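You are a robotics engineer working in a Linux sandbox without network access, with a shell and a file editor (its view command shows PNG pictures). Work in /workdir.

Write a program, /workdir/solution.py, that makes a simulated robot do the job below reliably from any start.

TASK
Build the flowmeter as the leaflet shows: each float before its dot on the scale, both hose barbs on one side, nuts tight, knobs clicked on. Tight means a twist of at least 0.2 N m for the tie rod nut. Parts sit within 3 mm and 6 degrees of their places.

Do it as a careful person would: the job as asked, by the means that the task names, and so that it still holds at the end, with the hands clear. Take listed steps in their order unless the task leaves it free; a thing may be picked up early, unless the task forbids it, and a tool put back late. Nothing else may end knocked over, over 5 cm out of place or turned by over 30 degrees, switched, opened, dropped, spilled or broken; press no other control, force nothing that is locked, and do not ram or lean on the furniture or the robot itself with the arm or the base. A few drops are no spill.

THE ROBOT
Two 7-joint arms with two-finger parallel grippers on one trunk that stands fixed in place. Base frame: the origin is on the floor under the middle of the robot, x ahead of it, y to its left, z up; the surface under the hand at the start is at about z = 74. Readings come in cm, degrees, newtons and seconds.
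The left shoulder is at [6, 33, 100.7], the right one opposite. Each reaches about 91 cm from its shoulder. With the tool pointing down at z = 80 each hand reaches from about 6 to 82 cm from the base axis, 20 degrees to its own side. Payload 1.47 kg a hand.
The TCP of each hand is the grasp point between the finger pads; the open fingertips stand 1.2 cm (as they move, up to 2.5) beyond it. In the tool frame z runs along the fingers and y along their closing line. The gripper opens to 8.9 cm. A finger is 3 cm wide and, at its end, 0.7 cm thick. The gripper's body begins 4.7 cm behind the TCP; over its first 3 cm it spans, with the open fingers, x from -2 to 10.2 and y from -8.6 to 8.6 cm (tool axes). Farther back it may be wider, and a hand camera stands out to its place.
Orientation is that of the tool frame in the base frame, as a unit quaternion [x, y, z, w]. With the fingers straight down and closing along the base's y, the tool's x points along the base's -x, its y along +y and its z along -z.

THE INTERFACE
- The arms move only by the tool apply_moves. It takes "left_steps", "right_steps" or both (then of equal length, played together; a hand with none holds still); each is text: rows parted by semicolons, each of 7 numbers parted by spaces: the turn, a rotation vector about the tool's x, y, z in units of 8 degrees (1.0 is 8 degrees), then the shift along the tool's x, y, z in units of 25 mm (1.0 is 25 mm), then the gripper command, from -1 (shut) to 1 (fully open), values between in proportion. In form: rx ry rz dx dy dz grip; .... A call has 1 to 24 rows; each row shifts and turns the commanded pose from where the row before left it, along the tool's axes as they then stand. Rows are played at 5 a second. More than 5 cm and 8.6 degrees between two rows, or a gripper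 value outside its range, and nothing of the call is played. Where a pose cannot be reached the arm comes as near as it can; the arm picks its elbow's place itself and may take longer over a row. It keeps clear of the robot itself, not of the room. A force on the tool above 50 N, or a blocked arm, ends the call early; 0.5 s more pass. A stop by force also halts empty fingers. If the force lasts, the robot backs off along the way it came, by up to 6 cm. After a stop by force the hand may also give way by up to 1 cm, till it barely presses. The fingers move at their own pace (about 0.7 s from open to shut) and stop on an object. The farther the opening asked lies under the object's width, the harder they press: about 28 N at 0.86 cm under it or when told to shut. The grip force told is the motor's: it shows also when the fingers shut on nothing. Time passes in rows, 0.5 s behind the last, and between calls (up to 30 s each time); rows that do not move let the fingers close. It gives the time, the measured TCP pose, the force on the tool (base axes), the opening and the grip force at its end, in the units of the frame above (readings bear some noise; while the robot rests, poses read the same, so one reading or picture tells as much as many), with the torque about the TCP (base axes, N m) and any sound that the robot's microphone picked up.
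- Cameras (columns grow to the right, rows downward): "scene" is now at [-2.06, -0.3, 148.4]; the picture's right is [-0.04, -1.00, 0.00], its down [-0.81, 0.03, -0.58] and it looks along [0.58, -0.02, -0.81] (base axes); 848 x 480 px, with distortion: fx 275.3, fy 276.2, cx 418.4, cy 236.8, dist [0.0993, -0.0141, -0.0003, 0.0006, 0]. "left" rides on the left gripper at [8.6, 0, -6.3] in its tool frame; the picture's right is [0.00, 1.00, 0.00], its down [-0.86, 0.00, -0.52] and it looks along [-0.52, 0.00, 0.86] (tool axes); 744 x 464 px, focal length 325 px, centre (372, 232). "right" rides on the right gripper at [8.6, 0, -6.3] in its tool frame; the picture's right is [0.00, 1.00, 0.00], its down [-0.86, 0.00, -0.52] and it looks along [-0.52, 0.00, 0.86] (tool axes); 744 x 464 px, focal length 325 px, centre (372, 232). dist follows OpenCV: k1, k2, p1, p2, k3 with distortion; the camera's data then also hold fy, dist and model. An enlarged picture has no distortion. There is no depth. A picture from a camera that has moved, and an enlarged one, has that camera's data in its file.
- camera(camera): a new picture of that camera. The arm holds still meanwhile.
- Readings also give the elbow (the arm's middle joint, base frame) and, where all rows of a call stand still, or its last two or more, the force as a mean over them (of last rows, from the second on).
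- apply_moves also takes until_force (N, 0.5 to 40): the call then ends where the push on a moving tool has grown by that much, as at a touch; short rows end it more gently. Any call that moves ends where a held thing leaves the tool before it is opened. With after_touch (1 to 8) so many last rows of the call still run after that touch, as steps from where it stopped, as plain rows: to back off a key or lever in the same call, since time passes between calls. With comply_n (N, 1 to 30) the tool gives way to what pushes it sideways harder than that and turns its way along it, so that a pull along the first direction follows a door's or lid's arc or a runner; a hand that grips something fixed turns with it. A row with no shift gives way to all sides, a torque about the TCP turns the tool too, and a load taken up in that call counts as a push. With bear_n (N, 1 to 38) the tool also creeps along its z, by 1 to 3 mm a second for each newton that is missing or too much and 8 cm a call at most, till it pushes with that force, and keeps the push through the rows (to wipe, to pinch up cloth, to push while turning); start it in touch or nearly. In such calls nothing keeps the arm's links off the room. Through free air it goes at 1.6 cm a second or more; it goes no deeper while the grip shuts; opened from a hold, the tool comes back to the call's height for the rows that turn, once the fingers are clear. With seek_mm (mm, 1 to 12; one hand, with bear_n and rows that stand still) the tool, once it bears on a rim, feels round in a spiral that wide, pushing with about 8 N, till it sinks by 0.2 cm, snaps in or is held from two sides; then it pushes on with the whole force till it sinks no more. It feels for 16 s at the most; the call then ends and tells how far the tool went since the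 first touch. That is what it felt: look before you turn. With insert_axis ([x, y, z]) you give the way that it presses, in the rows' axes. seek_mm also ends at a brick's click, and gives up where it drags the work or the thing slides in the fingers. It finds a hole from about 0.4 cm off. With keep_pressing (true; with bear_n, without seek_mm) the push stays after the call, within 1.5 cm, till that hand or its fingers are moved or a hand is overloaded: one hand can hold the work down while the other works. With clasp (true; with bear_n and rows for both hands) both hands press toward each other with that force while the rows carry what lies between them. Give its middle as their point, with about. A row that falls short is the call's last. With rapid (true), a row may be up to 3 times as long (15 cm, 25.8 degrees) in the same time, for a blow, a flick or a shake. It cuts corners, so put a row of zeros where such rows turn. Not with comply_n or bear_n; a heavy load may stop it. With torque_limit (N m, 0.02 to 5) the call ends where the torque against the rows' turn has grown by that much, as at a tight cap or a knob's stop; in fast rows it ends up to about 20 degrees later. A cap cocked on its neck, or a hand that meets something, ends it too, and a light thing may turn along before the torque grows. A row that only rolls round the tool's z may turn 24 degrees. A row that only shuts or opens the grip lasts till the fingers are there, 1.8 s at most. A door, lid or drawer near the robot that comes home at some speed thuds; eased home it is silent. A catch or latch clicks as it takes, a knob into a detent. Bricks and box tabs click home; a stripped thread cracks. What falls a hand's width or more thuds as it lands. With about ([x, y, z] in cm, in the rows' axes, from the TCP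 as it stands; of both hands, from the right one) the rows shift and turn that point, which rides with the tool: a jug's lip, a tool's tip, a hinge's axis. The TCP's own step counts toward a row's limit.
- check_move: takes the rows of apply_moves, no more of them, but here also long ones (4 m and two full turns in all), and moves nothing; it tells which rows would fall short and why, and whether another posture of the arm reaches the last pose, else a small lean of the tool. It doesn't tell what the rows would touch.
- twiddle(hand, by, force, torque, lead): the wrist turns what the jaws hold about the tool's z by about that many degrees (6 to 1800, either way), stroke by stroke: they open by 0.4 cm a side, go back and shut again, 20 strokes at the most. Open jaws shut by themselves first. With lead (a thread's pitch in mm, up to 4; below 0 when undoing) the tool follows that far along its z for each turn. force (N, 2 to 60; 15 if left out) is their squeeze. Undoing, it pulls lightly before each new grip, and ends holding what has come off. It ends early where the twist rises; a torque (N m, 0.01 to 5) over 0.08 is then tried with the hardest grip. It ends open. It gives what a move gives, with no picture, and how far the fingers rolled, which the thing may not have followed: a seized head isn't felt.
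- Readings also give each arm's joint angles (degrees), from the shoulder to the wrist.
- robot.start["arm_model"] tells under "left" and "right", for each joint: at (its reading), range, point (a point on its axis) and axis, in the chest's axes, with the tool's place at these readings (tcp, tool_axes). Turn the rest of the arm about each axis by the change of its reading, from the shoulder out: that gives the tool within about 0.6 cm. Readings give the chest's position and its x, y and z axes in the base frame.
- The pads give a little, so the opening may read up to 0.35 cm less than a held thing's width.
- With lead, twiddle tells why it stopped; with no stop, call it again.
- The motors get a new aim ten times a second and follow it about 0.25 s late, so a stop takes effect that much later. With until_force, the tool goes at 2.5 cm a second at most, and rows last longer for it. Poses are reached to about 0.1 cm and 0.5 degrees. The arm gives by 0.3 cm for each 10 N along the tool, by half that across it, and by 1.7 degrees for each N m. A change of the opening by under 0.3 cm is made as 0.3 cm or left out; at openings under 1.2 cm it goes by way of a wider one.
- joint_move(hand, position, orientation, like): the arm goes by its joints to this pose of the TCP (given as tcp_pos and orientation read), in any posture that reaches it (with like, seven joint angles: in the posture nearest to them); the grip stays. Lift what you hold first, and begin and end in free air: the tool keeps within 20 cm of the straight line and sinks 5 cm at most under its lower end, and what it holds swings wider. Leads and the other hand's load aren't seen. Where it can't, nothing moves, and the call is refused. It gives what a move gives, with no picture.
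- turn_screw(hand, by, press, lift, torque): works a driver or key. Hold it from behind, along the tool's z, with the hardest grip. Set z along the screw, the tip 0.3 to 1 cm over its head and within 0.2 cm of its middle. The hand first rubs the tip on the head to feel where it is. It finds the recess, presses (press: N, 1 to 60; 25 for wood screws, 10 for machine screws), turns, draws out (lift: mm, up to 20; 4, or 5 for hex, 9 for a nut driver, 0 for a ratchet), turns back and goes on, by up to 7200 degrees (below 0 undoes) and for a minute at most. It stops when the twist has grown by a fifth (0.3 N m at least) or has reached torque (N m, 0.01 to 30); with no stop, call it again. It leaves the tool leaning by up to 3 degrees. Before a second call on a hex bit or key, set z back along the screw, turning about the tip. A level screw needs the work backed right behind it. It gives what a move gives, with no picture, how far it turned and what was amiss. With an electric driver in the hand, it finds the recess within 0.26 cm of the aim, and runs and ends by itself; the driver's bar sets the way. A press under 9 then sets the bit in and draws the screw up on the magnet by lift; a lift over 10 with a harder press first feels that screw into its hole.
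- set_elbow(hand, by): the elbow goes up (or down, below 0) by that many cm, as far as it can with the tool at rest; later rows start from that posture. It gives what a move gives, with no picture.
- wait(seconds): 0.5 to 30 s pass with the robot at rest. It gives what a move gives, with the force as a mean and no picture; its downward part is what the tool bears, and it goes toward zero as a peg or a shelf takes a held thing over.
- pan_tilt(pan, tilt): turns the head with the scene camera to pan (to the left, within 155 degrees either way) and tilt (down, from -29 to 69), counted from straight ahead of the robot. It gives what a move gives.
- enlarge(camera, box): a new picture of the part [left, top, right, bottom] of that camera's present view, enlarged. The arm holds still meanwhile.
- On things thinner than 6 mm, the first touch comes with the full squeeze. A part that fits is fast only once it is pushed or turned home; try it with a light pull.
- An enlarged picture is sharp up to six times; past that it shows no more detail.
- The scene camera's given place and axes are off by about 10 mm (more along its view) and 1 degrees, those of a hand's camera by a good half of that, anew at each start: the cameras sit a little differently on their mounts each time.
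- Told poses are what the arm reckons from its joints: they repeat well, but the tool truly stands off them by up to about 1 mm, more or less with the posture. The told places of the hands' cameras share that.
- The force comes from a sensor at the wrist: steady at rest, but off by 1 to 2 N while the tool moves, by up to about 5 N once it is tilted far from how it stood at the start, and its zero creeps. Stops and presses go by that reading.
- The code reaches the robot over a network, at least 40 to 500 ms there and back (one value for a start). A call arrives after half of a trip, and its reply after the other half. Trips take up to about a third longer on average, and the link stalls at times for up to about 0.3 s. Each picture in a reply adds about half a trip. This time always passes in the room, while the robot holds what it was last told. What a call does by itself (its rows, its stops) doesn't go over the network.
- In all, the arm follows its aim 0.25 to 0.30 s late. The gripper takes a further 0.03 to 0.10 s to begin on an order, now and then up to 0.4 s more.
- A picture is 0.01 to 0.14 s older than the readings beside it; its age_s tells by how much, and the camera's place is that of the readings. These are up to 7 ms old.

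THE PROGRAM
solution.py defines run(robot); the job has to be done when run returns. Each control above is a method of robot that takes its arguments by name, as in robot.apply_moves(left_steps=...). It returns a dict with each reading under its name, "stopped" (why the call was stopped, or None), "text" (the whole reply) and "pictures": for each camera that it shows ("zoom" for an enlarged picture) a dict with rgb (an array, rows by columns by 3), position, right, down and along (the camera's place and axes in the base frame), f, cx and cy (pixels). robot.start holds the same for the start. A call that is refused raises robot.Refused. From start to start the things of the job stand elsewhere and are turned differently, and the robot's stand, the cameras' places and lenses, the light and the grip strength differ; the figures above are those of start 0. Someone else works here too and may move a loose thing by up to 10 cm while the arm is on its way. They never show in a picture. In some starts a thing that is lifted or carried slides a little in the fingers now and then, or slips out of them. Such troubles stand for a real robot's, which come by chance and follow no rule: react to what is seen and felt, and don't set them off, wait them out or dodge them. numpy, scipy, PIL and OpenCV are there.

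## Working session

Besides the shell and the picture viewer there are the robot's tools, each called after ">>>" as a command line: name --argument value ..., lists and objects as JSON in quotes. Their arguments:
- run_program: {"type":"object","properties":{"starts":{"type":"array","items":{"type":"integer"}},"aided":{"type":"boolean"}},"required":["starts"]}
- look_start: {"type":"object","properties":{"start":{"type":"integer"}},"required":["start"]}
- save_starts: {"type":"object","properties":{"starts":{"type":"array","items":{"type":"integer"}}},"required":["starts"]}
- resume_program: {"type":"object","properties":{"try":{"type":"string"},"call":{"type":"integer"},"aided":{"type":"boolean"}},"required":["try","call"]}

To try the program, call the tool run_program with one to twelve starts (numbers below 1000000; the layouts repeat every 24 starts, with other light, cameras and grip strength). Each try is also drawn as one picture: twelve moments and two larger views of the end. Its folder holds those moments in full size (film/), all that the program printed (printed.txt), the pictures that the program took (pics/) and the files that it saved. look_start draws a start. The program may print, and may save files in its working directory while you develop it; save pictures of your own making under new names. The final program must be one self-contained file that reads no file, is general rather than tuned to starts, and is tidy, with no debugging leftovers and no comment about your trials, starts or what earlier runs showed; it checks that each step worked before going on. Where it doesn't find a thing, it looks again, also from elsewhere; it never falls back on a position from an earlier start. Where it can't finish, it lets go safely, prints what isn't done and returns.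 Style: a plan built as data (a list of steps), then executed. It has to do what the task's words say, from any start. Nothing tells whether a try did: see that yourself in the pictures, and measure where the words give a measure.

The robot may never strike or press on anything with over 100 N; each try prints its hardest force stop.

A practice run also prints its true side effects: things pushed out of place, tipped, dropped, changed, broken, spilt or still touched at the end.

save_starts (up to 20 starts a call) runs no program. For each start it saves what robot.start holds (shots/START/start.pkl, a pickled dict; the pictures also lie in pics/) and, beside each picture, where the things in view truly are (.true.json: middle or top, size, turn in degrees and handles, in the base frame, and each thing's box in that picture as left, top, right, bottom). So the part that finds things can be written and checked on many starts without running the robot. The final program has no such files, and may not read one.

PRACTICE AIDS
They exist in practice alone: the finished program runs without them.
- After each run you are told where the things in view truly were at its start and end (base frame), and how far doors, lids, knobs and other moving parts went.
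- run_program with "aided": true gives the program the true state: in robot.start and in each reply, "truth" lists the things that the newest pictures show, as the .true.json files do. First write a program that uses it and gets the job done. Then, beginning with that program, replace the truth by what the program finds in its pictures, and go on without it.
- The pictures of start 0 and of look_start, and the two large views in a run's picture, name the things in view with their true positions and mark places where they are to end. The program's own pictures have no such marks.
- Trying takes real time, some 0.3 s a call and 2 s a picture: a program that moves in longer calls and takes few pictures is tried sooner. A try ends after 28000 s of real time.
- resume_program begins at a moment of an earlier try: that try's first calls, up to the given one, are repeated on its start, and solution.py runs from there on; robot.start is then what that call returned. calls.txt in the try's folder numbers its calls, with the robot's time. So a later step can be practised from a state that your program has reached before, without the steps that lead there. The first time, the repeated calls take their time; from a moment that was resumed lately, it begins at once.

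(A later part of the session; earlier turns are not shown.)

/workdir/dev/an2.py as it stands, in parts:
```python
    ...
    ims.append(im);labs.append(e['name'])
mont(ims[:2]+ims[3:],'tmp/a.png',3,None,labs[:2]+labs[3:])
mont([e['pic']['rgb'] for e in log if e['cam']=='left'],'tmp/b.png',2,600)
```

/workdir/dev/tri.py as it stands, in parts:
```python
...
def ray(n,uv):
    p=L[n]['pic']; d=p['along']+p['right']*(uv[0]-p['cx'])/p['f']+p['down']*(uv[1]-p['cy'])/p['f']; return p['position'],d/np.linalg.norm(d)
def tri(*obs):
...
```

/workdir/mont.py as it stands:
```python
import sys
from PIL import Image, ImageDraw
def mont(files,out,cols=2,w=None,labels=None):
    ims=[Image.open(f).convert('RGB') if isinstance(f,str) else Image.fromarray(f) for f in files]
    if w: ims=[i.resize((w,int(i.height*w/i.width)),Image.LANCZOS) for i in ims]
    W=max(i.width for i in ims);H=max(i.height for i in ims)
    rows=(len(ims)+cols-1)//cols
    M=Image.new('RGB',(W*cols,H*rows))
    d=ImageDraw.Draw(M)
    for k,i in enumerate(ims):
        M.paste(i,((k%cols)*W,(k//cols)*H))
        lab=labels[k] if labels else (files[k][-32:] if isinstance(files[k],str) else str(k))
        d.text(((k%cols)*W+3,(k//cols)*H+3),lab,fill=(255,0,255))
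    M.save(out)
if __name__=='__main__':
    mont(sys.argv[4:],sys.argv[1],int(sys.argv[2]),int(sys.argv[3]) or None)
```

```bash
cd /workdir; mkdir -p src; cat > src/01_geometry.py <<'E'
"""Builds the flowmeter of the leaflet. Lengths are in cm, angles in degrees, forces in N."""
import itertools
from dataclasses import dataclass, field

import cv2
import numpy as np
from scipy.spatial.transform import Rotation

# ---------------------------------------------------------------- frames and solids

X, Y, Z = np.eye(3)


def unit(v):
    v = np.asarray(v, float)
    return v / np.maximum(np.linalg.norm(v, axis=-1, keepdims=True), 1e-12)


def wrap(angle):
    return (angle + 180.0) % 360.0 - 180.0


def frame(position=(0, 0, 0), rotation=None):
    pose = np.eye(4)
    pose[:3, 3] = position
    if rotation is not None:
        pose[:3, :3] = rotation
    return pose


def shift(x=0.0, y=0.0, z=0.0):
    return frame((x, y, z))


def turn(axis, angle=1.0):
    """The turn by the rotation vector axis * angle."""
    return frame(rotation=cv2.Rodrigues(np.radians(np.asarray(axis, float) * angle))[0])


def inverse(pose):
    return frame(-pose[:3, :3].T @ pose[:3, 3], pose[:3, :3].T)


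def carry(pose, points):
    return np.asarray(points, float) @ pose[:3, :3].T + pose[:3, 3]


def flat(x, y, z, heading=0.0):
    return shift(x, y, z) @ turn(Z, heading)


def heading_of(vector):
    return float(np.degrees(np.arctan2(vector[1], vector[0])))


def angle_between(a, b):
    return float(np.degrees(np.arccos(np.clip(unit(a) @ unit(b), -1, 1))))


def rotation_vector(pose):
    return Rotation.from_matrix(pose[..., :3, :3]).as_rotvec(degrees=True)


def nudge(twist):
    """A small motion from its three shifts and three turns."""
    return shift(*twist[:3]) @ turn(twist[3:])


def segment(a, b, step):
    """Points along a straight edge, with their directions."""
    a, b = np.asarray(a, float), np.asarray(b, float)
    count = max(2, int(np.linalg.norm(b - a) / step + 0.37))
    along = (np.arange(count)[:, None] + 0.5) / count
    return a + along * (b - a), np.tile(unit(b - a), (count, 1))


def circle(radius, height, step):
    count = max(12, int(2 * np.pi * radius / step + 0.37))
    angle = np.arange(count) * 2 * np.pi / count
    cos, sin = np.cos(angle), np.sin(angle)
    return (np.column_stack([radius * cos, radius * sin, np.full(count, height)]),
            np.column_stack([-sin, cos, np.zeros(count)]))


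class Box:
    def __init__(self, xs, ys, zs, pose=None, edged=True):
        self.low, self.high = np.sort([xs, ys, zs], axis=1).T.astype(float)
        self.pose = np.eye(4) if pose is None else pose
        self.edged = edged

    def distance(self, points):
        out = np.maximum(self.low - points, points - self.high)
        return np.linalg.norm(np.maximum(out, 0), axis=-1) + np.minimum(out.max(-1), 0)

    def edges(self, eye, step):
        corners = list(itertools.product(*zip(self.low, self.high)))
        return [segment(corners[a], corners[a | bit], step)
                for a in range(8) for bit in (1, 2, 4) if self.edged and not a & bit]


class Lathe:
    """A body turned about z. Its profile lists (radius, height) anticlockwise."""

    def __init__(self, profile, pose=None, edged=True):
        self.profile = np.array(profile, float)
        self.pose = np.eye(4) if pose is None else pose
        self.edged = edged
        self.sides = [(a, b) for a, b in zip(self.profile, np.roll(self.profile, -1, 0)) if a[0] or b[0]]
        radius, height = self.profile.T
        self.low = np.array([-radius.max(), -radius.max(), height.min()])
        self.high = np.array([radius.max(), radius.max(), height.max()])

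    def distance(self, points):
        radius, height = np.hypot(points[..., 0], points[..., 1]), points[..., 2]
        nearest, inside = np.full(radius.shape, np.inf), np.zeros(radius.shape, bool)
        for a, b in self.sides:
            (dr, dh), r, h = b - a, radius - a[0], height - a[1]
            along = np.clip((r * dr + h * dh) / (dr * dr + dh * dh), 0, 1)
            nearest = np.minimum(nearest, (r - along * dr) ** 2 + (h - along * dh) ** 2)
            if dh:
                inside ^= ((a[1] > height) != (b[1] > height)) & (r < h * dr / dh)
        return np.sqrt(nearest) * np.where(inside, -1, 1)

    def edges(self, eye, step):
        if not self.edged:
            return []
        found = [circle(radius, height, step) for radius, height in self.profile if radius]
        bearing, away = np.arctan2(eye[1], eye[0]), np.hypot(eye[0], eye[1])
        for a, b in self.sides:
            dr, dh = b - a
            if dh > 0 and abs(cos := (a[0] + dr / dh * (eye[2] - a[1])) / (away + 1e-9)) < 1:
                for angle in (bearing - np.arccos(cos), bearing + np.arccos(cos)):
                    out = np.array([np.cos(angle), np.sin(angle), 0])
                    found.append(segment(a[0] * out + a[1] * Z, b[0] * out + b[1] * Z, step))
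        return found


def cylinder(radius, bottom, top, pose=None, edged=True):
    return Lathe([(0, bottom), (radius, bottom), (radius, top), (0, top)], pose, edged)


class Ring:
    """A round edge on a surface."""

    def __init__(self, radius, pose):
        self.radius, self.pose = radius, pose

    def edges(self, eye, step):
        return [circle(self.radius, 0.0, step)]


class Oblong:
    """Four straight edges on a surface."""

    def __init__(self, half_length, half_width, pose):
        self.corners = np.array([(1, 1, 0), (-1, 1, 0), (-1, -1, 0), (1, -1, 0)]) * (half_length, half_width, 0)
        self.pose = pose

    def edges(self, eye, step):
        return [segment(a, b, step) for a, b in zip(self.corners, np.roll(self.corners, 1, 0))]


class Shape:
    """Solids, and further edges on them. A clear shape hides nothing behind it."""

    def __init__(self, solids, marks=(), clear=False):
        self.solids, self.marks, self.clear = list(solids), list(marks), clear
        self.corners = np.vstack([carry(s.pose, list(itertools.product(*zip(s.low, s.high)))) for s in self.solids])
        self.low, self.high = self.corners.min(0), self.corners.max(0)
        self.middle, self.radius = (self.low + self.high) / 2, np.linalg.norm(self.high - self.low) / 2

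    def distance(self, points):
        return np.min([s.distance((points - s.pose[:3, 3]) @ s.pose[:3, :3]) for s in self.solids], axis=0)

    def edges(self, eye, step):
        """Points on all edges and outlines as seen from eye, their directions, and which lie on marks."""
        points, directions, marked = [], [], []
        for piece in self.solids + self.marks:
            for p, d in piece.edges(carry(inverse(piece.pose), eye), step):
                points.append(carry(piece.pose, p))
                directions.append(d @ piece.pose[:3, :3].T)
                marked.append(np.full(len(p), piece in self.marks))
        return np.vstack(points), np.vstack(directions), np.concatenate(marked)

    def hides(self, points, eye, first=0.03):
        """Whether the shape stands between each point and the eye."""
        hidden = np.zeros(len(points), bool)
        if self.clear:
            return hidden
        rays, length = unit(eye - points), np.linalg.norm(eye - points, axis=1)
        nearest = np.einsum("ij,ij->i", self.middle - points, rays)
        miss = np.linalg.norm(points + np.maximum(nearest, 0)[:, None] * rays - self.middle, axis=1)
        gone, end = np.maximum(first, nearest - self.radius), np.minimum(length, nearest + self.radius)
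        live = np.flatnonzero(miss < self.radius)
        for count in range(40):
            if not len(live):
                break
            gap = self.distance(points[live] + gone[live, None] * rays[live])
            hidden[live] = gap < -0.003
            gone[live] += np.maximum(gap, 0.02 + 0.015 * count)
            live = live[~hidden[live] & (gone[live] < end[live])]
        return hidden
E
cat > src/03_fitting.py <<'E'


# ---------------------------------------------------------------- pictures, and shapes fitted to them

class Picture:
    """The pixels of a picture without distortion, and the maps made from them."""

    def __init__(self, data):
        self.rgb = np.ascontiguousarray(data["rgb"], dtype=np.uint8)
        self.f, self.centre = float(data["f"]), np.array([data["cx"], data["cy"]], float)
        self.size = np.array(self.rgb.shape[1::-1])
        axes = Rotation.from_matrix(np.column_stack([data["right"], data["down"], data["along"]])).as_matrix()
        self.told = frame(data["position"], axes)
        self.tone = cv2.GaussianBlur(np.log(self.rgb.astype(np.float32) + 20), (0, 0), 0.8)
        self.maps = {}

    def edge_maps(self, slack):
        """For eight directions: how well an edge within slack pixels runs that way."""
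        if slack not in self.maps:
            dx, dy = (cv2.Sobel(self.tone, cv2.CV_32F, *order, scale=1 / 8) for order in ((1, 0), (0, 1)))
            xx, yy, xy = (cv2.GaussianBlur((a * b).sum(2), (0, 0), 1.0) for a, b in ((dx, dx), (dy, dy), (dx, dy)))
            disc = cv2.getStructuringElement(cv2.MORPH_ELLIPSE, (2 * slack + 1,) * 2)
            maps = []
            for angle in np.arange(8) * np.pi / 4:
                energy = np.maximum((xx - yy) * np.cos(angle) + 2 * xy * np.sin(angle) - 0.5 * (xx + yy), 0)
                strength = cv2.dilate(energy / (energy + 0.03 ** 2), disc)
                maps.append(cv2.GaussianBlur(strength, (0, 0), 0.6 * slack + 0.3))
            maps = np.array(maps, np.float32)
            self.maps[slack] = maps - 0.5 * maps.mean(0)
        return self.maps[slack]


class View:
    """A picture, where its camera stood, and the (shape, pose) pairs that may be in the way."""

    def __init__(self, picture, camera, screens=()):
        self.picture, self.camera, self.screens = picture, camera, list(screens)
        self.eye = camera[:3, 3]

    def depth(self, points):
        return (points - self.eye) @ self.camera[:3, 2]

    def project(self, points):
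        seen = (points - self.eye) @ self.camera[:3, :3]
        return self.picture.centre + self.picture.f * seen[..., :2] / np.maximum(seen[..., 2:], 0.5)

    def rays(self, pixels):
        across = (np.asarray(pixels, float) - self.picture.centre) / self.picture.f
        return np.concatenate([across, np.ones_like(across[..., :1])], -1) @ self.camera[:3, :3].T

    def at_height(self, pixels, height):
        rays = self.rays(pixels)
        return self.eye + rays * (height - self.eye[2]) / np.minimum(rays[..., 2:], -1e-3)

    def inside(self, pixels, margin=0.0):
        return np.all((pixels >= margin) & (pixels <= self.picture.size - 1 - margin), axis=-1)

    def scale(self, point):
        """Pixels to the cm at that point."""
        return self.picture.f / max(self.depth(point), 1.0)

    def screened(self, points):
        hidden = np.zeros(len(points), bool)
        for shape, pose in self.screens:
            back, live = inverse(pose), np.flatnonzero(~hidden)
            hidden[live] = shape.hides(carry(back, points[live]), carry(back, self.eye))
        return hidden

    def sample(self, image, pixels):
        """The image at any array of pixel places."""
        flat_list = pixels.reshape(-1, 2).astype(np.float32)
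        count = len(flat_list)
        grid = np.resize(flat_list, (count // 4096 + 1, min(4096, count + 1), 2))
        values = cv2.remap(image, grid, None, cv2.INTER_LINEAR, borderMode=cv2.BORDER_REPLICATE)
        return values.reshape((-1,) + image.shape[2:])[:count].reshape(pixels.shape[:-1] + image.shape[2:])

    def outline(self, shape, pose, spacing=5.0, margin=2.0):
        """The edge points that should show (in the shape's frame), their pixels and the edges' normals."""
        eye = carry(inverse(pose), self.eye)
        step = max(spacing / self.scale(carry(pose, shape.middle)), shape.radius / 150)
        points, directions, marked = shape.edges(eye, step)
        placed = carry(pose, points)
        pixels = self.project(placed)
        along = self.project(placed + 0.01 * directions @ pose[:3, :3].T) - pixels
        keep = np.flatnonzero(self.inside(pixels, margin) & (self.depth(placed) > 2)
                              & (np.linalg.norm(along, axis=1) > 0.002 * self.picture.f / self.depth(placed)))
        keep = keep[~shape.hides(points[keep], eye, np.where(marked[keep], 0.45, 0.03))]
        keep = keep[~self.screened(placed[keep])]
        return points[keep], pixels[keep], unit(along[keep, ::-1] * (1, -1))

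    def nearest_edges(self, pixels, normals, reach):
        """How far along each normal the likeliest edge lies, and how clear it is (0 to 1)."""
        if not len(pixels):
            return np.zeros(0), np.zeros(0)
        offsets = np.arange(-np.ceil(reach) - 2, np.ceil(reach) + 2.1, 0.5)
        beside = normals[:, None, None, ::-1] * (1, -1) * np.arange(-2, 3)[:, None]
        places = pixels[:, None, None] + normals[:, None, None] * offsets[:, None, None] + beside
        profile = self.sample(self.picture.tone, places).mean(2)
        slope = np.linalg.norm(profile[:, 2:] - profile[:, :-2], axis=2)
        before, here, after, offsets = slope[:, :-2], slope[:, 1:-1], slope[:, 2:], offsets[2:-2]
        clear = np.where((here >= before) & (here > after), np.clip((here - 0.012) / (here + 0.04), 0, 1), 0)
        best = np.argmax(clear * np.sqrt(here) * np.exp(-2 * (offsets / reach) ** 2), axis=1)
        pick = np.arange(len(pixels)), best
        bend = np.minimum(before[pick] - 2 * here[pick] + after[pick], -1e-9)
        return offsets[best] + np.clip(0.25 * (before[pick] - after[pick]) / bend, -0.5, 0.5), clear[pick]

    def support(self, shape, pose, tolerance=0.04):
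        """The share of the shape's edges that the picture shows in place, and how many were tested."""
        _, pixels, normals = self.outline(shape, pose)
        slack = 0.6 + tolerance * self.scale(carry(pose, shape.middle))
        offset, clear = self.nearest_edges(pixels, normals, 2 * slack)
        hits = np.minimum(2.5 * clear, 1) * np.exp(-0.5 * (offset / slack) ** 4)
        return float(hits.sum() / (len(hits) + 3)), len(hits)


def align(scene, spread, reaches, start=None):
    """Fits numbers to pictures. scene(numbers) lists (view, shape, pose); spread is their doubt about zero."""
    spread = np.asarray(spread, float)
    numbers = np.zeros(len(spread)) if start is None else np.array(start, float)
    for reach in reaches:
        matches = []
        for view, shape, pose in scene(numbers):
            points, pixels, normals = view.outline(shape, pose)
            offset, clear = view.nearest_edges(pixels, normals, reach)
            matches.append((points, normals, (pixels * normals).sum(1) + offset, clear))

        def misfit(numbers):
            return np.concatenate([(view.project(carry(pose, points)) * normals).sum(1) - found for
                                   (view, _, pose), (points, normals, found, _) in zip(scene(numbers), matches)])

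        error, clear = misfit(numbers), np.concatenate([match[3] for match in matches])
        slopes = np.column_stack([(misfit(numbers + 1e-3 * step) - error) / 1e-3 for step in np.eye(len(spread))])
        change = np.zeros(len(spread))
        for width in np.linspace(0.6, 0.25, 6) * reach:
            weighted = slopes.T * clear / (1 + ((error + slopes @ change) / width) ** 2) ** 2 / 4
            change = -np.linalg.solve(weighted @ slopes + np.diag(spread ** -2),
                                      weighted @ error + numbers / spread ** 2)
        numbers += change
    return numbers


def edge_scores(view, shape, pose, motions, slack):
    """How well the shape's edges meet the picture's after each of many small motions in its frame."""
    points, pixels, normals = view.outline(shape, pose, spacing=max(4, 1.5 * slack), margin=-40)
    if len(points) < 8:
        return np.zeros(len(motions))
    thin = max(1, len(points) // 250)
    points, normals = points[::thin], normals[::thin]
    way = np.round(np.arctan2(normals[:, 1], normals[:, 0]) * 8 / np.pi).astype(int) % 8
    maps, scores = view.picture.edge_maps(slack), []
    for some in np.array_split(pose @ motions, len(motions) // 2000 + 1):
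        moved = np.round(view.project(points @ some[:, :3, :3].transpose(0, 2, 1) + some[:, None, :3, 3])).astype(int)
        inside = view.inside(moved)
        moved *= inside[..., None]
        scores.append((maps[way, moved[..., 1], moved[..., 0]] * inside).sum(1) / (len(points) + 8))
    return np.concatenate(scores)


@dataclass
class Fit:
    pose: np.ndarray
    support: float
    tested: int


def fit(views, shape, guess, doubt, pivot=None, tries=3):
    """The pose near the guess that the views show. doubt holds three shifts and three turns in the pivot's frame."""
    doubt = np.asarray(doubt, float)
    free = np.flatnonzero(doubt)
    pivot = frame(carry(guess, shape.middle)) if pivot is None else pivot
    inner = inverse(guess) @ pivot
    scale = max(view.scale(pivot[:3, 3]) for view in views)
    arm = np.linalg.norm(shape.corners - inner[:3, 3], axis=1).max()
    travel = doubt[free] * scale * np.where(free < 3, 1, np.radians(0.7 * arm))
    slack = next((s for s in (2, 3, 4, 6, 9) if np.prod(2 * np.floor(travel / s / 1.5) + 1) < 12000), 13)
    axes = [np.linspace(-1, 1, 2 * n + 1) * d * bool(n) for n, d in zip((travel / slack / 1.5).astype(int), doubt[free])]
    twists = np.zeros((np.prod([len(a) for a in axes]), 6))
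    twists[:, free] = np.stack(np.meshgrid(*axes), -1).reshape(-1, len(free))
    motions = np.tile(np.eye(4), (len(twists), 1, 1))
    motions[:, :3, :3], motions[:, :3, 3] = Rotation.from_rotvec(twists[:, 3:], degrees=True).as_matrix(), twists[:, :3]
    scores = sum(edge_scores(view, shape, guess, inner @ motions @ inverse(inner), slack) for view in views)
    scores *= 1 - 0.1 * ((twists[:, free] / doubt[free]) ** 2).mean(1)

    def posed(numbers):
        return pivot @ nudge(np.bincount(free, numbers, 6)) @ inverse(inner)

    fits = []
    for _ in range(tries):
        best = np.argmax(scores)
        if fits and scores[best] < 0.8 * top:
            break
        top = top if fits else max(scores[best], 1e-6)
        start = twists[best, free]
        scores[(np.abs(twists[:, free] - start) / doubt[free] * travel).max(1) < 3.2 * slack] = -1
        reaches = [r for r in (14, 9, 6, 4) if r <= 2 * slack] + [3, 2.5, 2]
        pose = posed(align(lambda n: [(view, shape, posed(n)) for view in views], doubt[free], reaches, start))
        shares, counts = np.array([view.support(shape, pose) for view in views]).T
        fits.append(Fit(pose, float(shares @ counts / max(counts.sum(), 1)), int(counts.sum())))
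    return max(fits, key=lambda found: found.support)
E
cat > dev/common.py <<'E'
import sys,pickle,glob,json,time
sys.path.insert(0,'/workdir')
from mont import mont
for f in sorted(glob.glob('/workdir/src/[0-9]*.py')):
    exec(compile(open(f).read(),f,'exec'))
np.set_printoptions(precision=3,suppress=True,linewidth=160)
def draw(view,items,col=(255,0,255),im=None):
    im=view.picture.rgb.copy() if im is None else im
    for shape,pose in items:
        _,px,n=view.outline(shape,pose,spacing=4)
        for u in px: cv2.circle(im,(int(round(u[0]*16)),int(round(u[1]*16))),10,col,-1,cv2.LINE_AA,4)
    return im
E
cat > dev/geo1.py <<'E'
exec(open('/workdir/dev/common.py').read())
from scipy.optimize import least_squares
log=pickle.load(open('runs/007_start3/log.pkl','rb'))
for e in log: e['P']=Picture(e['pic'])
def base(g):
    top=g['top']
    return Shape([Box((-g['fl'],g['fl']),(-g['fw'],g['fw']),(0,g['fh'])),Box((-g['ml'],g['ml']),(-g['mw'],g['mw']),(g['fh'],top))]+
     [Lathe([(0,top),(g['rr'],top),(g['rr'],g['sh']),(g['tr'],g['sh']),(g['tr'],g['rt']-g['rc']),(g['tr2'],g['rt']),(0,g['rt'])],shift(s*g['rod'])) for s in(-1,1)],
     [Ring(g['pr'],shift(s*g['pitch'],0,top)) for s in(-1,0,1)]+[Ring(g['pr2'],shift(s*g['pitch'],0,top-g['pc'])) for s in(-1,0,1)]+
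     [Oblong(g['sl'],g['sw'],shift(0,s*g['sv'],top)) for s in(-1,1)])
GB=dict(top=3.401,fl=10.5,fw=5,fh=1.001,ml=9.5,mw=3.5,rr=.9,sh=13.2,tr=.4,rt=16.5,rc=.15,tr2=.25,rod=8,pr=1.55,pitch=3.8,pr2=1.43,pc=.12,sl=5.65,sw=.37,sv=2.7)
def block(g):
    top=g['btop']
    return Shape([Box((-g['bl'],g['bl']),(-g['bw'],g['bw']),(0,top))]+[Lathe([(0,top),(g['br'],top),(g['br'],g['bh']),(g['sr'],g['bh']),(g['sr'],g['st']-.12),(g['sr2'],g['st']),(0,g['st'])],shift(s*g['bp'])) for s in(-1,0,1)],[Ring(g['hr'],shift(s*g['hp'],0,top)) for s in(-1,1)])
GK=dict(btop=2.2,bl=9.5,bw=1.6,br=.8,bh=2.6,sr=.3,st=3.8,sr2=.18,bp=3.8,hr=.45,hp=8)
G={**GB,**GK}
B0=flat(53.6,1.8,74,-90);K0=flat(36.3,-5.05,74,-178)
ib=[0,1,2,3,4,5,6,7,14,15];ik=[16,17,18,19,20]
def view(i,c): return View(log[i]['P'],log[i]['P'].told@nudge(c))
for i in (0,2,4,6,14):
    f=fit([view(i,np.zeros(6))],base(G),B0,[1.5,1.5,0,0,0,3]); print(i,f.support,f.pose[:3,3],heading_of(f.pose[:3,0]))
for i in ik:
    f=fit([view(i,np.zeros(6))],block(G),K0,[1.5,1.5,0,0,0,3]); print(i,f.support,f.pose[:3,3],heading_of(f.pose[:3,0]))
def scene(x,G=G,ib=ib):
    b,k=base(G),block(G)
    return [(view(i,x[:6]),b,B0@flat(x[6],x[7],0,x[8])) for i in ib]+[(view(i,x[:6]),k,K0@flat(x[9],x[10],0,x[11])) for i in ik]
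sp=[1,1,1,1,1,1,1,1,2,1,1,2]
x=align(lambda x:scene(x,G,[0,2,4,6,14]),sp,[25,20,15,10,7,5,4,3]);print(x)
x=align(scene,sp,[7,5,4,3],x);print(x)
keys=list(G)
for reach in (5,4,3,3,2.5,2):
    M=[]
    for v,s,p in scene(x,G):
        eye=carry(inverse(p),v.eye); step=max(5/v.scale(carry(p,s.middle)),s.radius/150)
        pts,px,n=v.outline(s,p); off,cl=v.nearest_edges(px,n,reach)
        allp=s.edges(eye,step)[0]
        idx=[np.argmin(np.abs(allp-q).sum(1)) for q in pts]
        M.append((eye,step,idx,n,(px*n).sum(1)+off,cl))
    def res(y):
        g={k:G[k]+d for k,d in zip(keys,y[12:])}
        return np.concatenate([(v.project(carry(p,s.edges(e,st)[0][idx]))*n).sum(1)-fo for (v,s,p),(e,st,idx,n,fo,cl) in zip(scene(y[:12],g),M)])
    y=np.r_[x,np.zeros(len(keys))]; r=res(y); J=np.column_stack([(res(y+1e-6*e)-r)/1e-6 for e in np.eye(len(y))]); cl=np.concatenate([m[-1] for m in M]); d=np.zeros(len(y))
    for _ in range(8):
        W=J.T*cl/(1+((r+J@d)/(.3*reach))**2)**2; d=-np.linalg.solve(W@J+np.eye(len(y))*np.r_[np.ones(12)*.1,[1e6 if k=='rod' else 30 for k in keys]],W@r)
    x=x+d[:12]; G={k:G[k]+e for k,e in zip(keys,d[12:])}
print(x,{k:round(float(v),3) for k,v in G.items()},np.median(abs(r)))
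S=scene(x,G)
print([round(v.support(s,p)[0],2) for v,s,p in S])
mont([draw(S[i][0],[S[i][1:]]) for i in (2,3,4,5,11,14)],'tmp/a.png',2)
pickle.dump(x,open('tmp/cal3.pkl','wb'))
E
time python3 dev/geo1.py
```

```text
0 0.7360158485453999 [53.365  1.704 74.   ] -89.2353888896161
2 0.7095231386286627 [53.444  1.771 74.   ] -89.59936023554589
4 0.7020005424833868 [53.485  1.963 74.   ] -89.71033366053231
6 0.7352208254905311 [53.53   2.006 74.   ] -89.85370153104297
14 0.724567194457649 [53.426  1.801 74.   ] -89.81988134004791
16 0.8201001130405434 [35.918 -5.119 74.   ] -178.38050032528403
17 0.7748793074845843 [36.287 -4.764 74.   ] -177.8923307034641
18 0.8246017245190651 [36.28  -4.879 74.   ] -177.8510125347594
19 0.8174614845344312 [36.246 -4.874 74.   ] -178.18678073599526
20 0.787739329523357 [35.921 -5.111 74.   ] -178.49364938312885
[-0.246  0.573 -0.19   0.567  0.529  0.035  0.018  0.043  0.336  0.007  0.062 -0.104]
[-0.232  0.518 -0.178  0.47   0.472  0.106  0.031  0.045  0.282  0.02   0.072 -0.188]
[-0.118  0.466 -0.059  0.441  0.246  0.463  0.046  0.057 -0.145  0.022  0.073 -0.616] {'top': 3.347, 'fl': 10.49, 'fw': 4.993, 'fh': 0.853, 'ml': 9.515, 'mw': 3.411, 'rr': 0.89, 'sh': 12.989, 'tr': 0.405, 'rt': 16.198, 'rc': -0.206, 'tr2': 0.302, 'rod': 7.996, 'pr': 1.563, 'pitch': 3.81, 'pr2': 1.415, 'pc': 0.154, 'sl': 5.606, 'sw': 0.387, 'sv': 2.704, 'btop': 2.152, 'bl': 9.477, 'bw': 1.585, 'br': 0.801, 'bh': 2.573, 'sr': 0.29, 'st': 3.554, 'sr2': 0.191, 'bp': 3.803, 'hr': 0.444, 'hp': 8.001} 0.41128794848918915
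[0.93, 0.98, 0.46, 0.2, 0.97, 0.99, 0.93, 0.97, 0.9, 0.88, 0.95, 0.91, 0.88, 0.91, 0.95]
real	0m27.686s
user	0m27.745s
sys	0m0.754s
```

View /workdir/tmp/a.png

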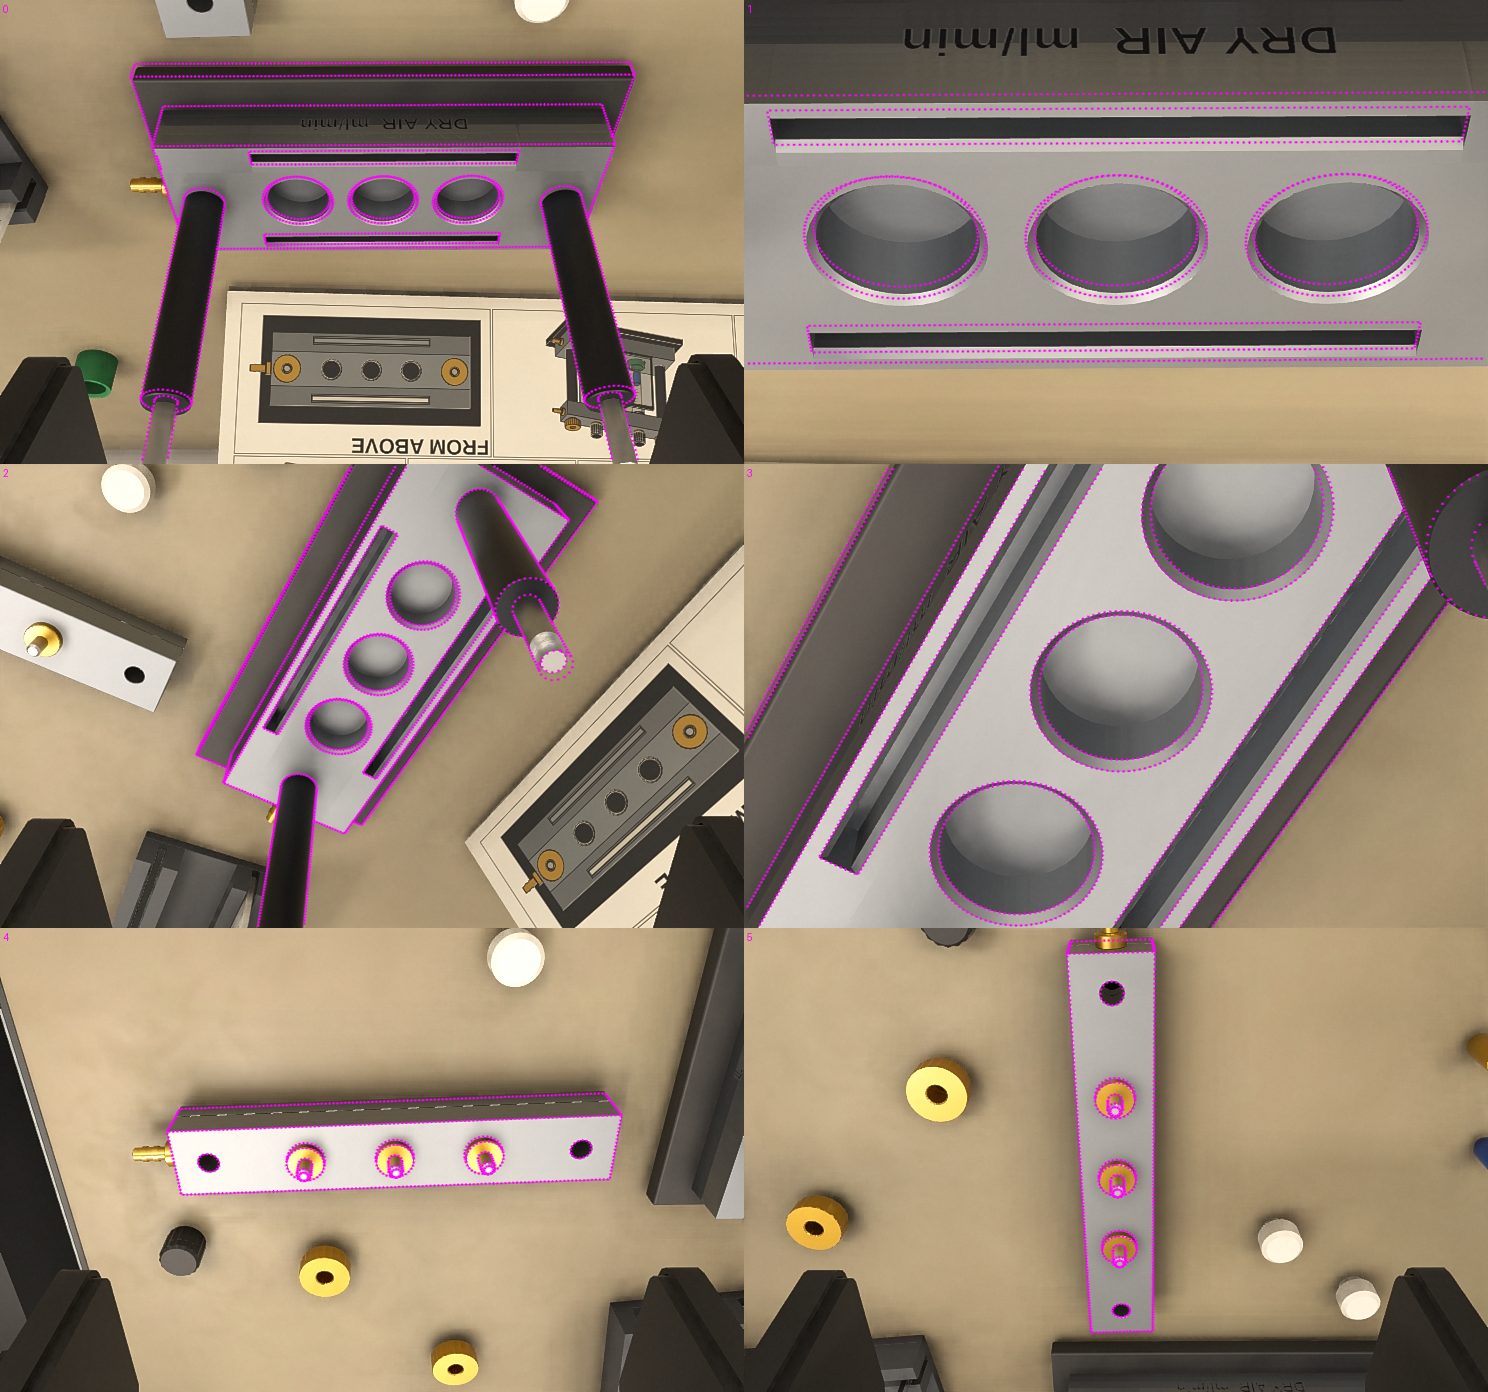

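```bash
cd /workdir; cat >> dev/common.py <<'E'
def geofit(items,G,x,sp,fixed=(),reaches=(8,6,4,3,3,2.5,2,2),gs=.15):
    """items(x) -> [(view, shapefn, pose)]"""
    keys=[k for k in G if k not in fixed]; nx=len(x); x=np.array(x,float)
    for reach in reaches:
        M=[]
        for v,sf,p in items(x):
            s=sf(G);eye=carry(inverse(p),v.eye); step=max(5/v.scale(carry(p,s.middle)),s.radius/150)
            pts,px,n=v.outline(s,p); off,cl=v.nearest_edges(px,n,reach)
            from scipy.spatial import cKDTree
            idx=cKDTree(s.edges(eye,step)[0]).query(pts)[1]
            M.append((eye,step,idx,n,(px*n).sum(1)+off,cl,pts))
        def res(x,g=None):
            return np.concatenate([(v.project(carry(p,pts if g is None else sf(g).edges(e,st)[0][idx]))*n).sum(1)-fo for (v,sf,p),(e,st,idx,n,fo,cl,pts) in zip(items(x),M)])
        r=res(x); J=np.column_stack([(res(x+1e-4*e)-r)/1e-4 for e in np.eye(nx)]+[(res(x,{**G,k:G[k]+1e-7})-r)/1e-7 for k in keys]); cl=np.concatenate([m[5] for m in M]); d=np.zeros(J.shape[1])
        P=np.r_[np.array(sp,float)**-2,np.ones(len(keys))/gs**2]
        for _ in range(8):
            W=J.T*cl/(1+((r+J@d)/(.3*reach))**2)**2/4; d=-np.linalg.solve(W@J+np.diag(P),W@r+P*np.r_[x,np.zeros(len(keys))])
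        x=x+d[:nx]; G={**G,**{k:G[k]+e for k,e in zip(keys,d[nx:])}}
    print({k:round(float(v),3) for k,v in G.items()},'med',np.median(abs(r)))
    return G,x
E
python3 - <<'E'
s=open('/workdir/dev/geo1.py').read()
s=s[:s.index('for i in (0,2,4,6,14)')].replace("fh=1.001,ml=9.5,mw=3.5","fh=.8,ml=9.5,mw=3.4").replace('sh=13.2','sh=13.1').replace('pr=1.55','pr=1.57').replace('sl=5.65,sw=.37','sl=5.62,sw=.39')
s+='''
groups=[[0,1],[2,3],[4,5],[6,7],[14,15],[16],[17],[18],[19],[20]]
def items(x,zoom=True):
    out=[]
    for k,g in enumerate(groups):
        for i in (g if zoom else g[:1]):
            e=x[12+6*k:18+6*k]
            v=View(log[i]['P'],log[i]['P'].told@nudge(x[:6]))
            out.append((v,base,B0@flat(x[6],x[7],0,x[8])@nudge(e)) if i<16 else (v,block,K0@flat(x[9],x[10],0,x[11])@nudge(e)))
    return out
sp=[1,1,1,1,1,1,1,1,2,1,1,2]+[.05,.05,.05,.1,.1,.1]*10
x=np.zeros(72); x[:12]=[-0.118,0.466,-0.059,0.441,0.246,0.463,0.046,0.057,-0.145,0.022,0.073,-0.616]
G,x=geofit(lambda x:items(x,False),G,x,sp,fixed=list(G),reaches=(8,6,4,3))
G,x=geofit(items,G,x,sp,fixed=['rod','pitch','hp','bp'],reaches=(5,4,3,3,2.5,2))
print(x[:12]);print(x[12:].reshape(-1,6))
S=items(x)
print([round(v.support(s(G),p)[0],2) for v,s,p in S])
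mont([draw(S[i][0],[(S[i][1](G),S[i][2])]) for i in (3,4,8,11)],'tmp/a.png',2)
pickle.dump(x,open('tmp/cal3.pkl','wb'))
'''
open('/workdir/dev/geo2.py','w').write(s)
E
time python3 dev/geo2.py
```

```text
{'top': 3.401, 'fl': 10.5, 'fw': 5.0, 'fh': 0.8, 'ml': 9.5, 'mw': 3.4, 'rr': 0.9, 'sh': 13.1, 'tr': 0.4, 'rt': 16.5, 'rc': 0.15, 'tr2': 0.25, 'rod': 8.0, 'pr': 1.57, 'pitch': 3.8, 'pr2': 1.43, 'pc': 0.12, 'sl': 5.62, 'sw': 0.39, 'sv': 2.7, 'btop': 2.2, 'bl': 9.5, 'bw': 1.6, 'br': 0.8, 'bh': 2.6, 'sr': 0.3, 'st': 3.8, 'sr2': 0.18, 'bp': 3.8, 'hr': 0.45, 'hp': 8.0} med 0.3898918144404888
{'top': 3.341, 'fl': 10.489, 'fw': 4.985, 'fh': 0.836, 'ml': 9.499, 'mw': 3.404, 'rr': 0.889, 'sh': 12.975, 'tr': 0.403, 'rt': 16.188, 'rc': 0.172, 'tr2': 0.301, 'rod': 8.0, 'pr': 1.559, 'pitch': 3.8, 'pr2': 1.412, 'pc': 0.158, 'sl': 5.591, 'sw': 0.385, 'sv': 2.698, 'btop': 2.103, 'bl': 9.469, 'bw': 1.581, 'br': 0.8, 'bh': 2.55, 'sr': 0.293, 'st': 3.516, 'sr2': 0.191, 'bp': 3.8, 'hr': 0.446, 'hp': 8.0} med 0.21538955718278885
[-0.16   0.436 -0.002  0.441  0.352  0.146  0.021  0.06   0.196  0.023  0.057 -0.275]
[[ 0.019 -0.042  0.038  0.066  0.004 -0.036]
 [-0.006  0.088  0.071  0.071 -0.01   0.012]
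 [ 0.009 -0.009 -0.005 -0.01   0.049  0.013]
 [-0.005 -0.01  -0.016 -0.041  0.053  0.003]
 [-0.018 -0.026 -0.021  0.011 -0.008  0.008]
 [ 0.016  0.007  0.002 -0.003 -0.001  0.011]
 [-0.01   0.005 -0.01  -0.016  0.008 -0.01 ]
 [-0.016  0.019 -0.002 -0.018 -0.006  0.015]
 [ 0.002 -0.031 -0.016 -0.003  0.    -0.008]
 [ 0.008 -0.001  0.007 -0.001 -0.001 -0.009]]
[0.96, 0.98, 0.95, 0.98, 0.97, 0.99, 0.93, 0.98, 0.91, 0.93, 0.95, 0.93, 0.96, 0.91, 0.95]
real	0m12.218s
user	0m13.612s
sys	0m0.344s
```

View /workdir/tmp/a.png

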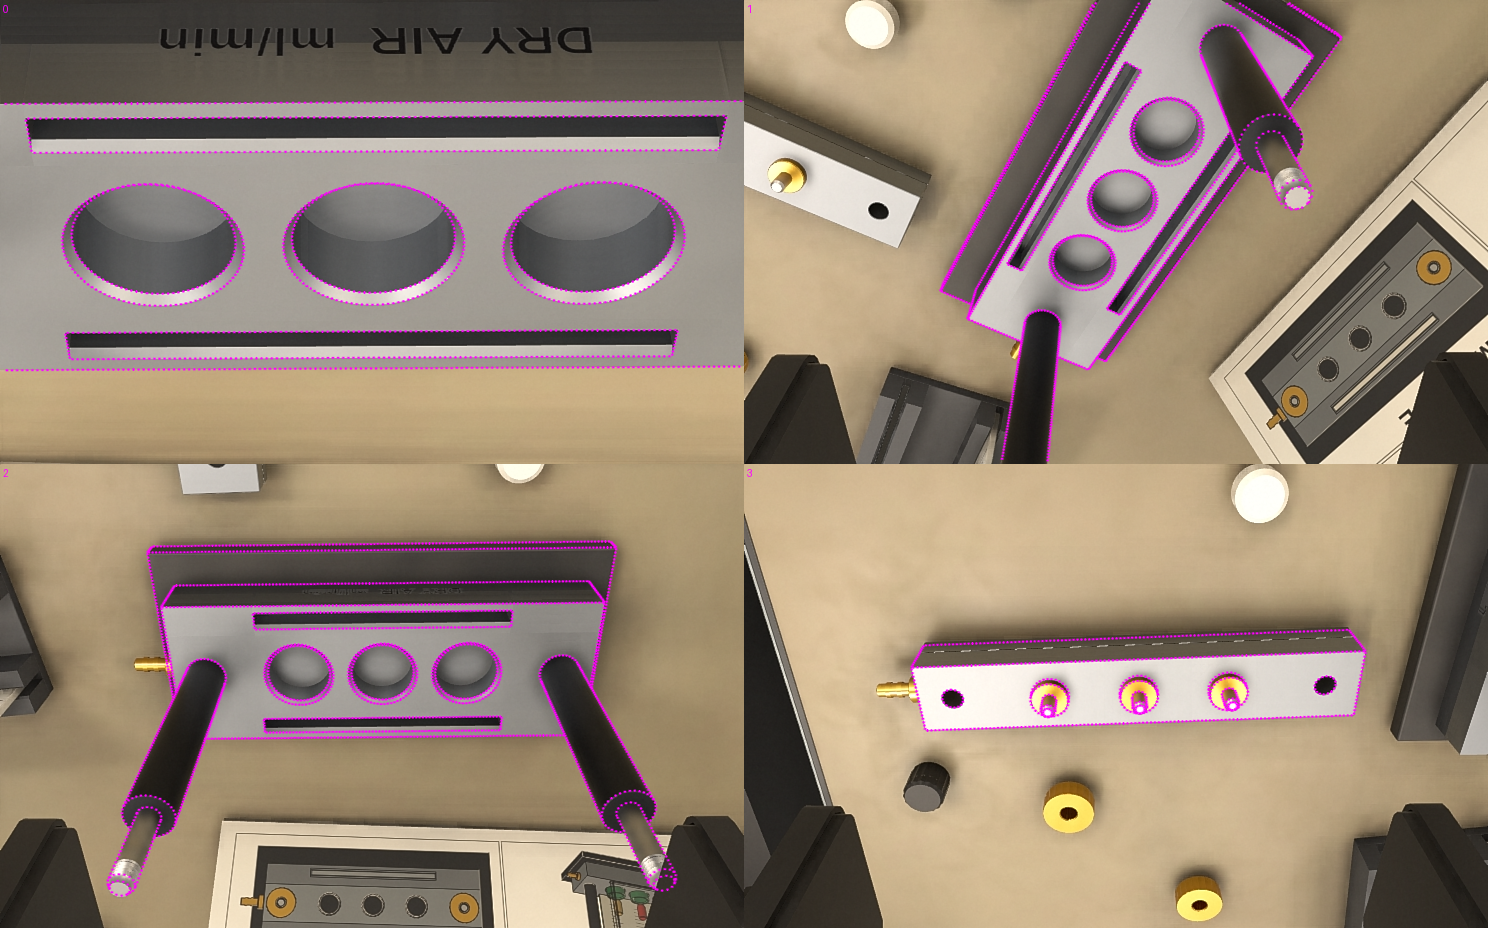

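```bash
cd /workdir; cat > dev/geo3.py <<'E'
exec(open('/workdir/dev/common.py').read())
log=pickle.load(open('runs/007_start3/log.pkl','rb'))
c=pickle.load(open('tmp/cal3.pkl','rb'))[:6]
V=lambda i:View(P:=Picture(log[i]['pic']),P.told@nudge(c))
out=[]
def do(ids,sf,G,pos,fixed,crop=None):
    vs=[V(i) for i in ids]
    ps=[fit([v],sf(G),shift(*pos),[.6,.6,0,0,0,0]).pose for v in vs]
    print([p[:2,3] for p in ps])
    it=lambda x:[(v,sf,p@nudge(np.r_[x[3*k:3*k+3],0,0,0])) for k,(v,p) in enumerate(zip(vs,ps))]
    G,x=geofit(it,G,np.zeros(3*len(ids)),[.3,.3,.03]*len(ids),fixed,reaches=(14,10,8,6,4,3,3,2) if crop is None else (3,3,2,2))
    for v,s,p in it(x):
        im=draw(v,[(s(G),p)]); u=v.project(carry(p,s(G).middle)).astype(int)
        h=crop or 220
        out.append(cv2.resize(cv2.getRectSubPix(im,(2*h,2*h),(float(u[0]),float(u[1]))),(380,380)))
do([21,22],lambda g:Shape([Lathe([(0,0),(g['r0'],0),(g['r1'],g['h0']),(g['r1'],g['h1']),(g['r2'],g['h1']),(g['r2'],g['h2']),(g['r3'],g['h3']),(0,g['h3'])])]),dict(r0=.5,r1=.65,h0=.15,h1=.7,r2=1,h2=1.6,r3=.8,h3=1.8),(40.8,3,74),[])
do([23,24],lambda g:Shape([Lathe([(0,0),(g['r0'],0),(g['r1'],g['h0']),(g['r1'],g['h1']),(g['r2'],g['h2']),(0,g['h2'])])]),dict(r0=.37,r1=.6,h0=.45,h1=2.1,r2=.5,h2=2.2),(36,12.1,74),[])
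do([25,26],lambda g:Shape([Lathe([(g['r0'],0),(g['r1']-g['c'],0),(g['r1'],g['c']),(g['r1'],g['h']),(g['r2'],g['h']),(g['r3'],g['h2']),(g['r3'],g['h3']),(g['r0'],g['h3'])])]),dict(r0=.4,r1=1.4,c=.1,h=2.3,r2=1.17,r3=1.02,h2=2.15,h3=.3),(25,11.7,74),[])
v=V(17);pn=v.at_height([325,341],74.8);pk=v.at_height([182,322],75);print(pn,pk)
do([16,17,18,19,20],lambda g:Shape([Lathe([(g['r0'],0),(g['r1'],0),(g['r1'],g['h']),(g['r0'],g['h'])])]),dict(r0=.42,r1=1.3,h=1.2),(*pn[:2],74),[],50)
do([17,18,19],lambda g:Shape([Lathe([(0,0),(g['r1'],0),(g['r1'],g['h']),(g['r2'],g['h2']),(0,g['h2'])])]),dict(r1=1.1,h=1.8,r2=.95,h2=2.),(*pk[:2],74),[],50)
tube=lambda g:Shape([Lathe([(g['ri'],0),(g['r'],0),(g['r'],10.5),(g['ri'],10.5)])],[Ring(g['rb'],shift(z=g[k])) for k in('b0','b1','w0','w1','l1','l2','l3','l4')],clear=True)
do([27,28],tube,dict(ri=.68,r=.95,rb=.97,b0=9.85,b1=10.35,w0=2.,w1=2.5,l1=5.,l2=6.1,l3=7.2,l4=8.3),(50.9,32.4,75.5),[],180)
mont(out[:9]+out[11:14]+out[14:],'tmp/a.png',4)
v=V(27)
for h in (75.5,): print([v.at_height(u,h) for u in []])
E
time python3 dev/geo3.py
```

```text
[array([40.752,  3.058]), array([40.747,  3.006])]
{'r0': 0.507, 'r1': 0.654, 'h0': 0.08, 'h1': 0.663, 'r2': 0.989, 'h2': 1.551, 'r3': 0.791, 'h3': 1.752} med 0.0924513190984726
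[array([36.046, 12.129]), array([35.97 , 12.157])]
{'r0': 0.352, 'r1': 0.591, 'h0': 0.431, 'h1': 2.106, 'r2': 0.493, 'h2': 2.21} med 0.10321372374892235
[array([25.079, 11.661]), array([24.972, 11.687])]
{'r0': 0.391, 'r1': 1.364, 'c': 0.002, 'h': 2.274, 'r2': 1.163, 'r3': 1.022, 'h2': 2.139, 'h3': 0.406} med 0.11866489052772522
[ 32.941 -12.483  74.8  ] [ 26.008 -10.997  75.   ]
[array([ 32.82 , -12.716]), array([ 32.918, -12.666]), array([ 32.939, -12.712]), array([ 32.892, -12.643]), array([ 32.825, -12.709])]
{'r0': 0.423, 'r1': 1.262, 'h': 1.245} med 0.20097566395998
[array([ 25.904, -10.955]), array([ 25.974, -11.169]), array([ 26.074, -11.03 ])]
{'r1': 0.957, 'h': 1.807, 'r2': 0.929, 'h2': 2.098} med 0.40665509179234505
[array([50.747, 32.418]), array([50.813, 32.49 ])]
{'ri': 0.635, 'r': 0.979, 'rb': 0.999, 'b0': 9.884, 'b1': 10.266, 'w0': 1.96, 'w1': 2.466, 'l1': 4.993, 'l2': 6.071, 'l3': 7.184, 'l4': 8.376} med 0.43938517570495605
[]
real	0m4.407s
user	0m4.241s
sys	0m0.296s
```

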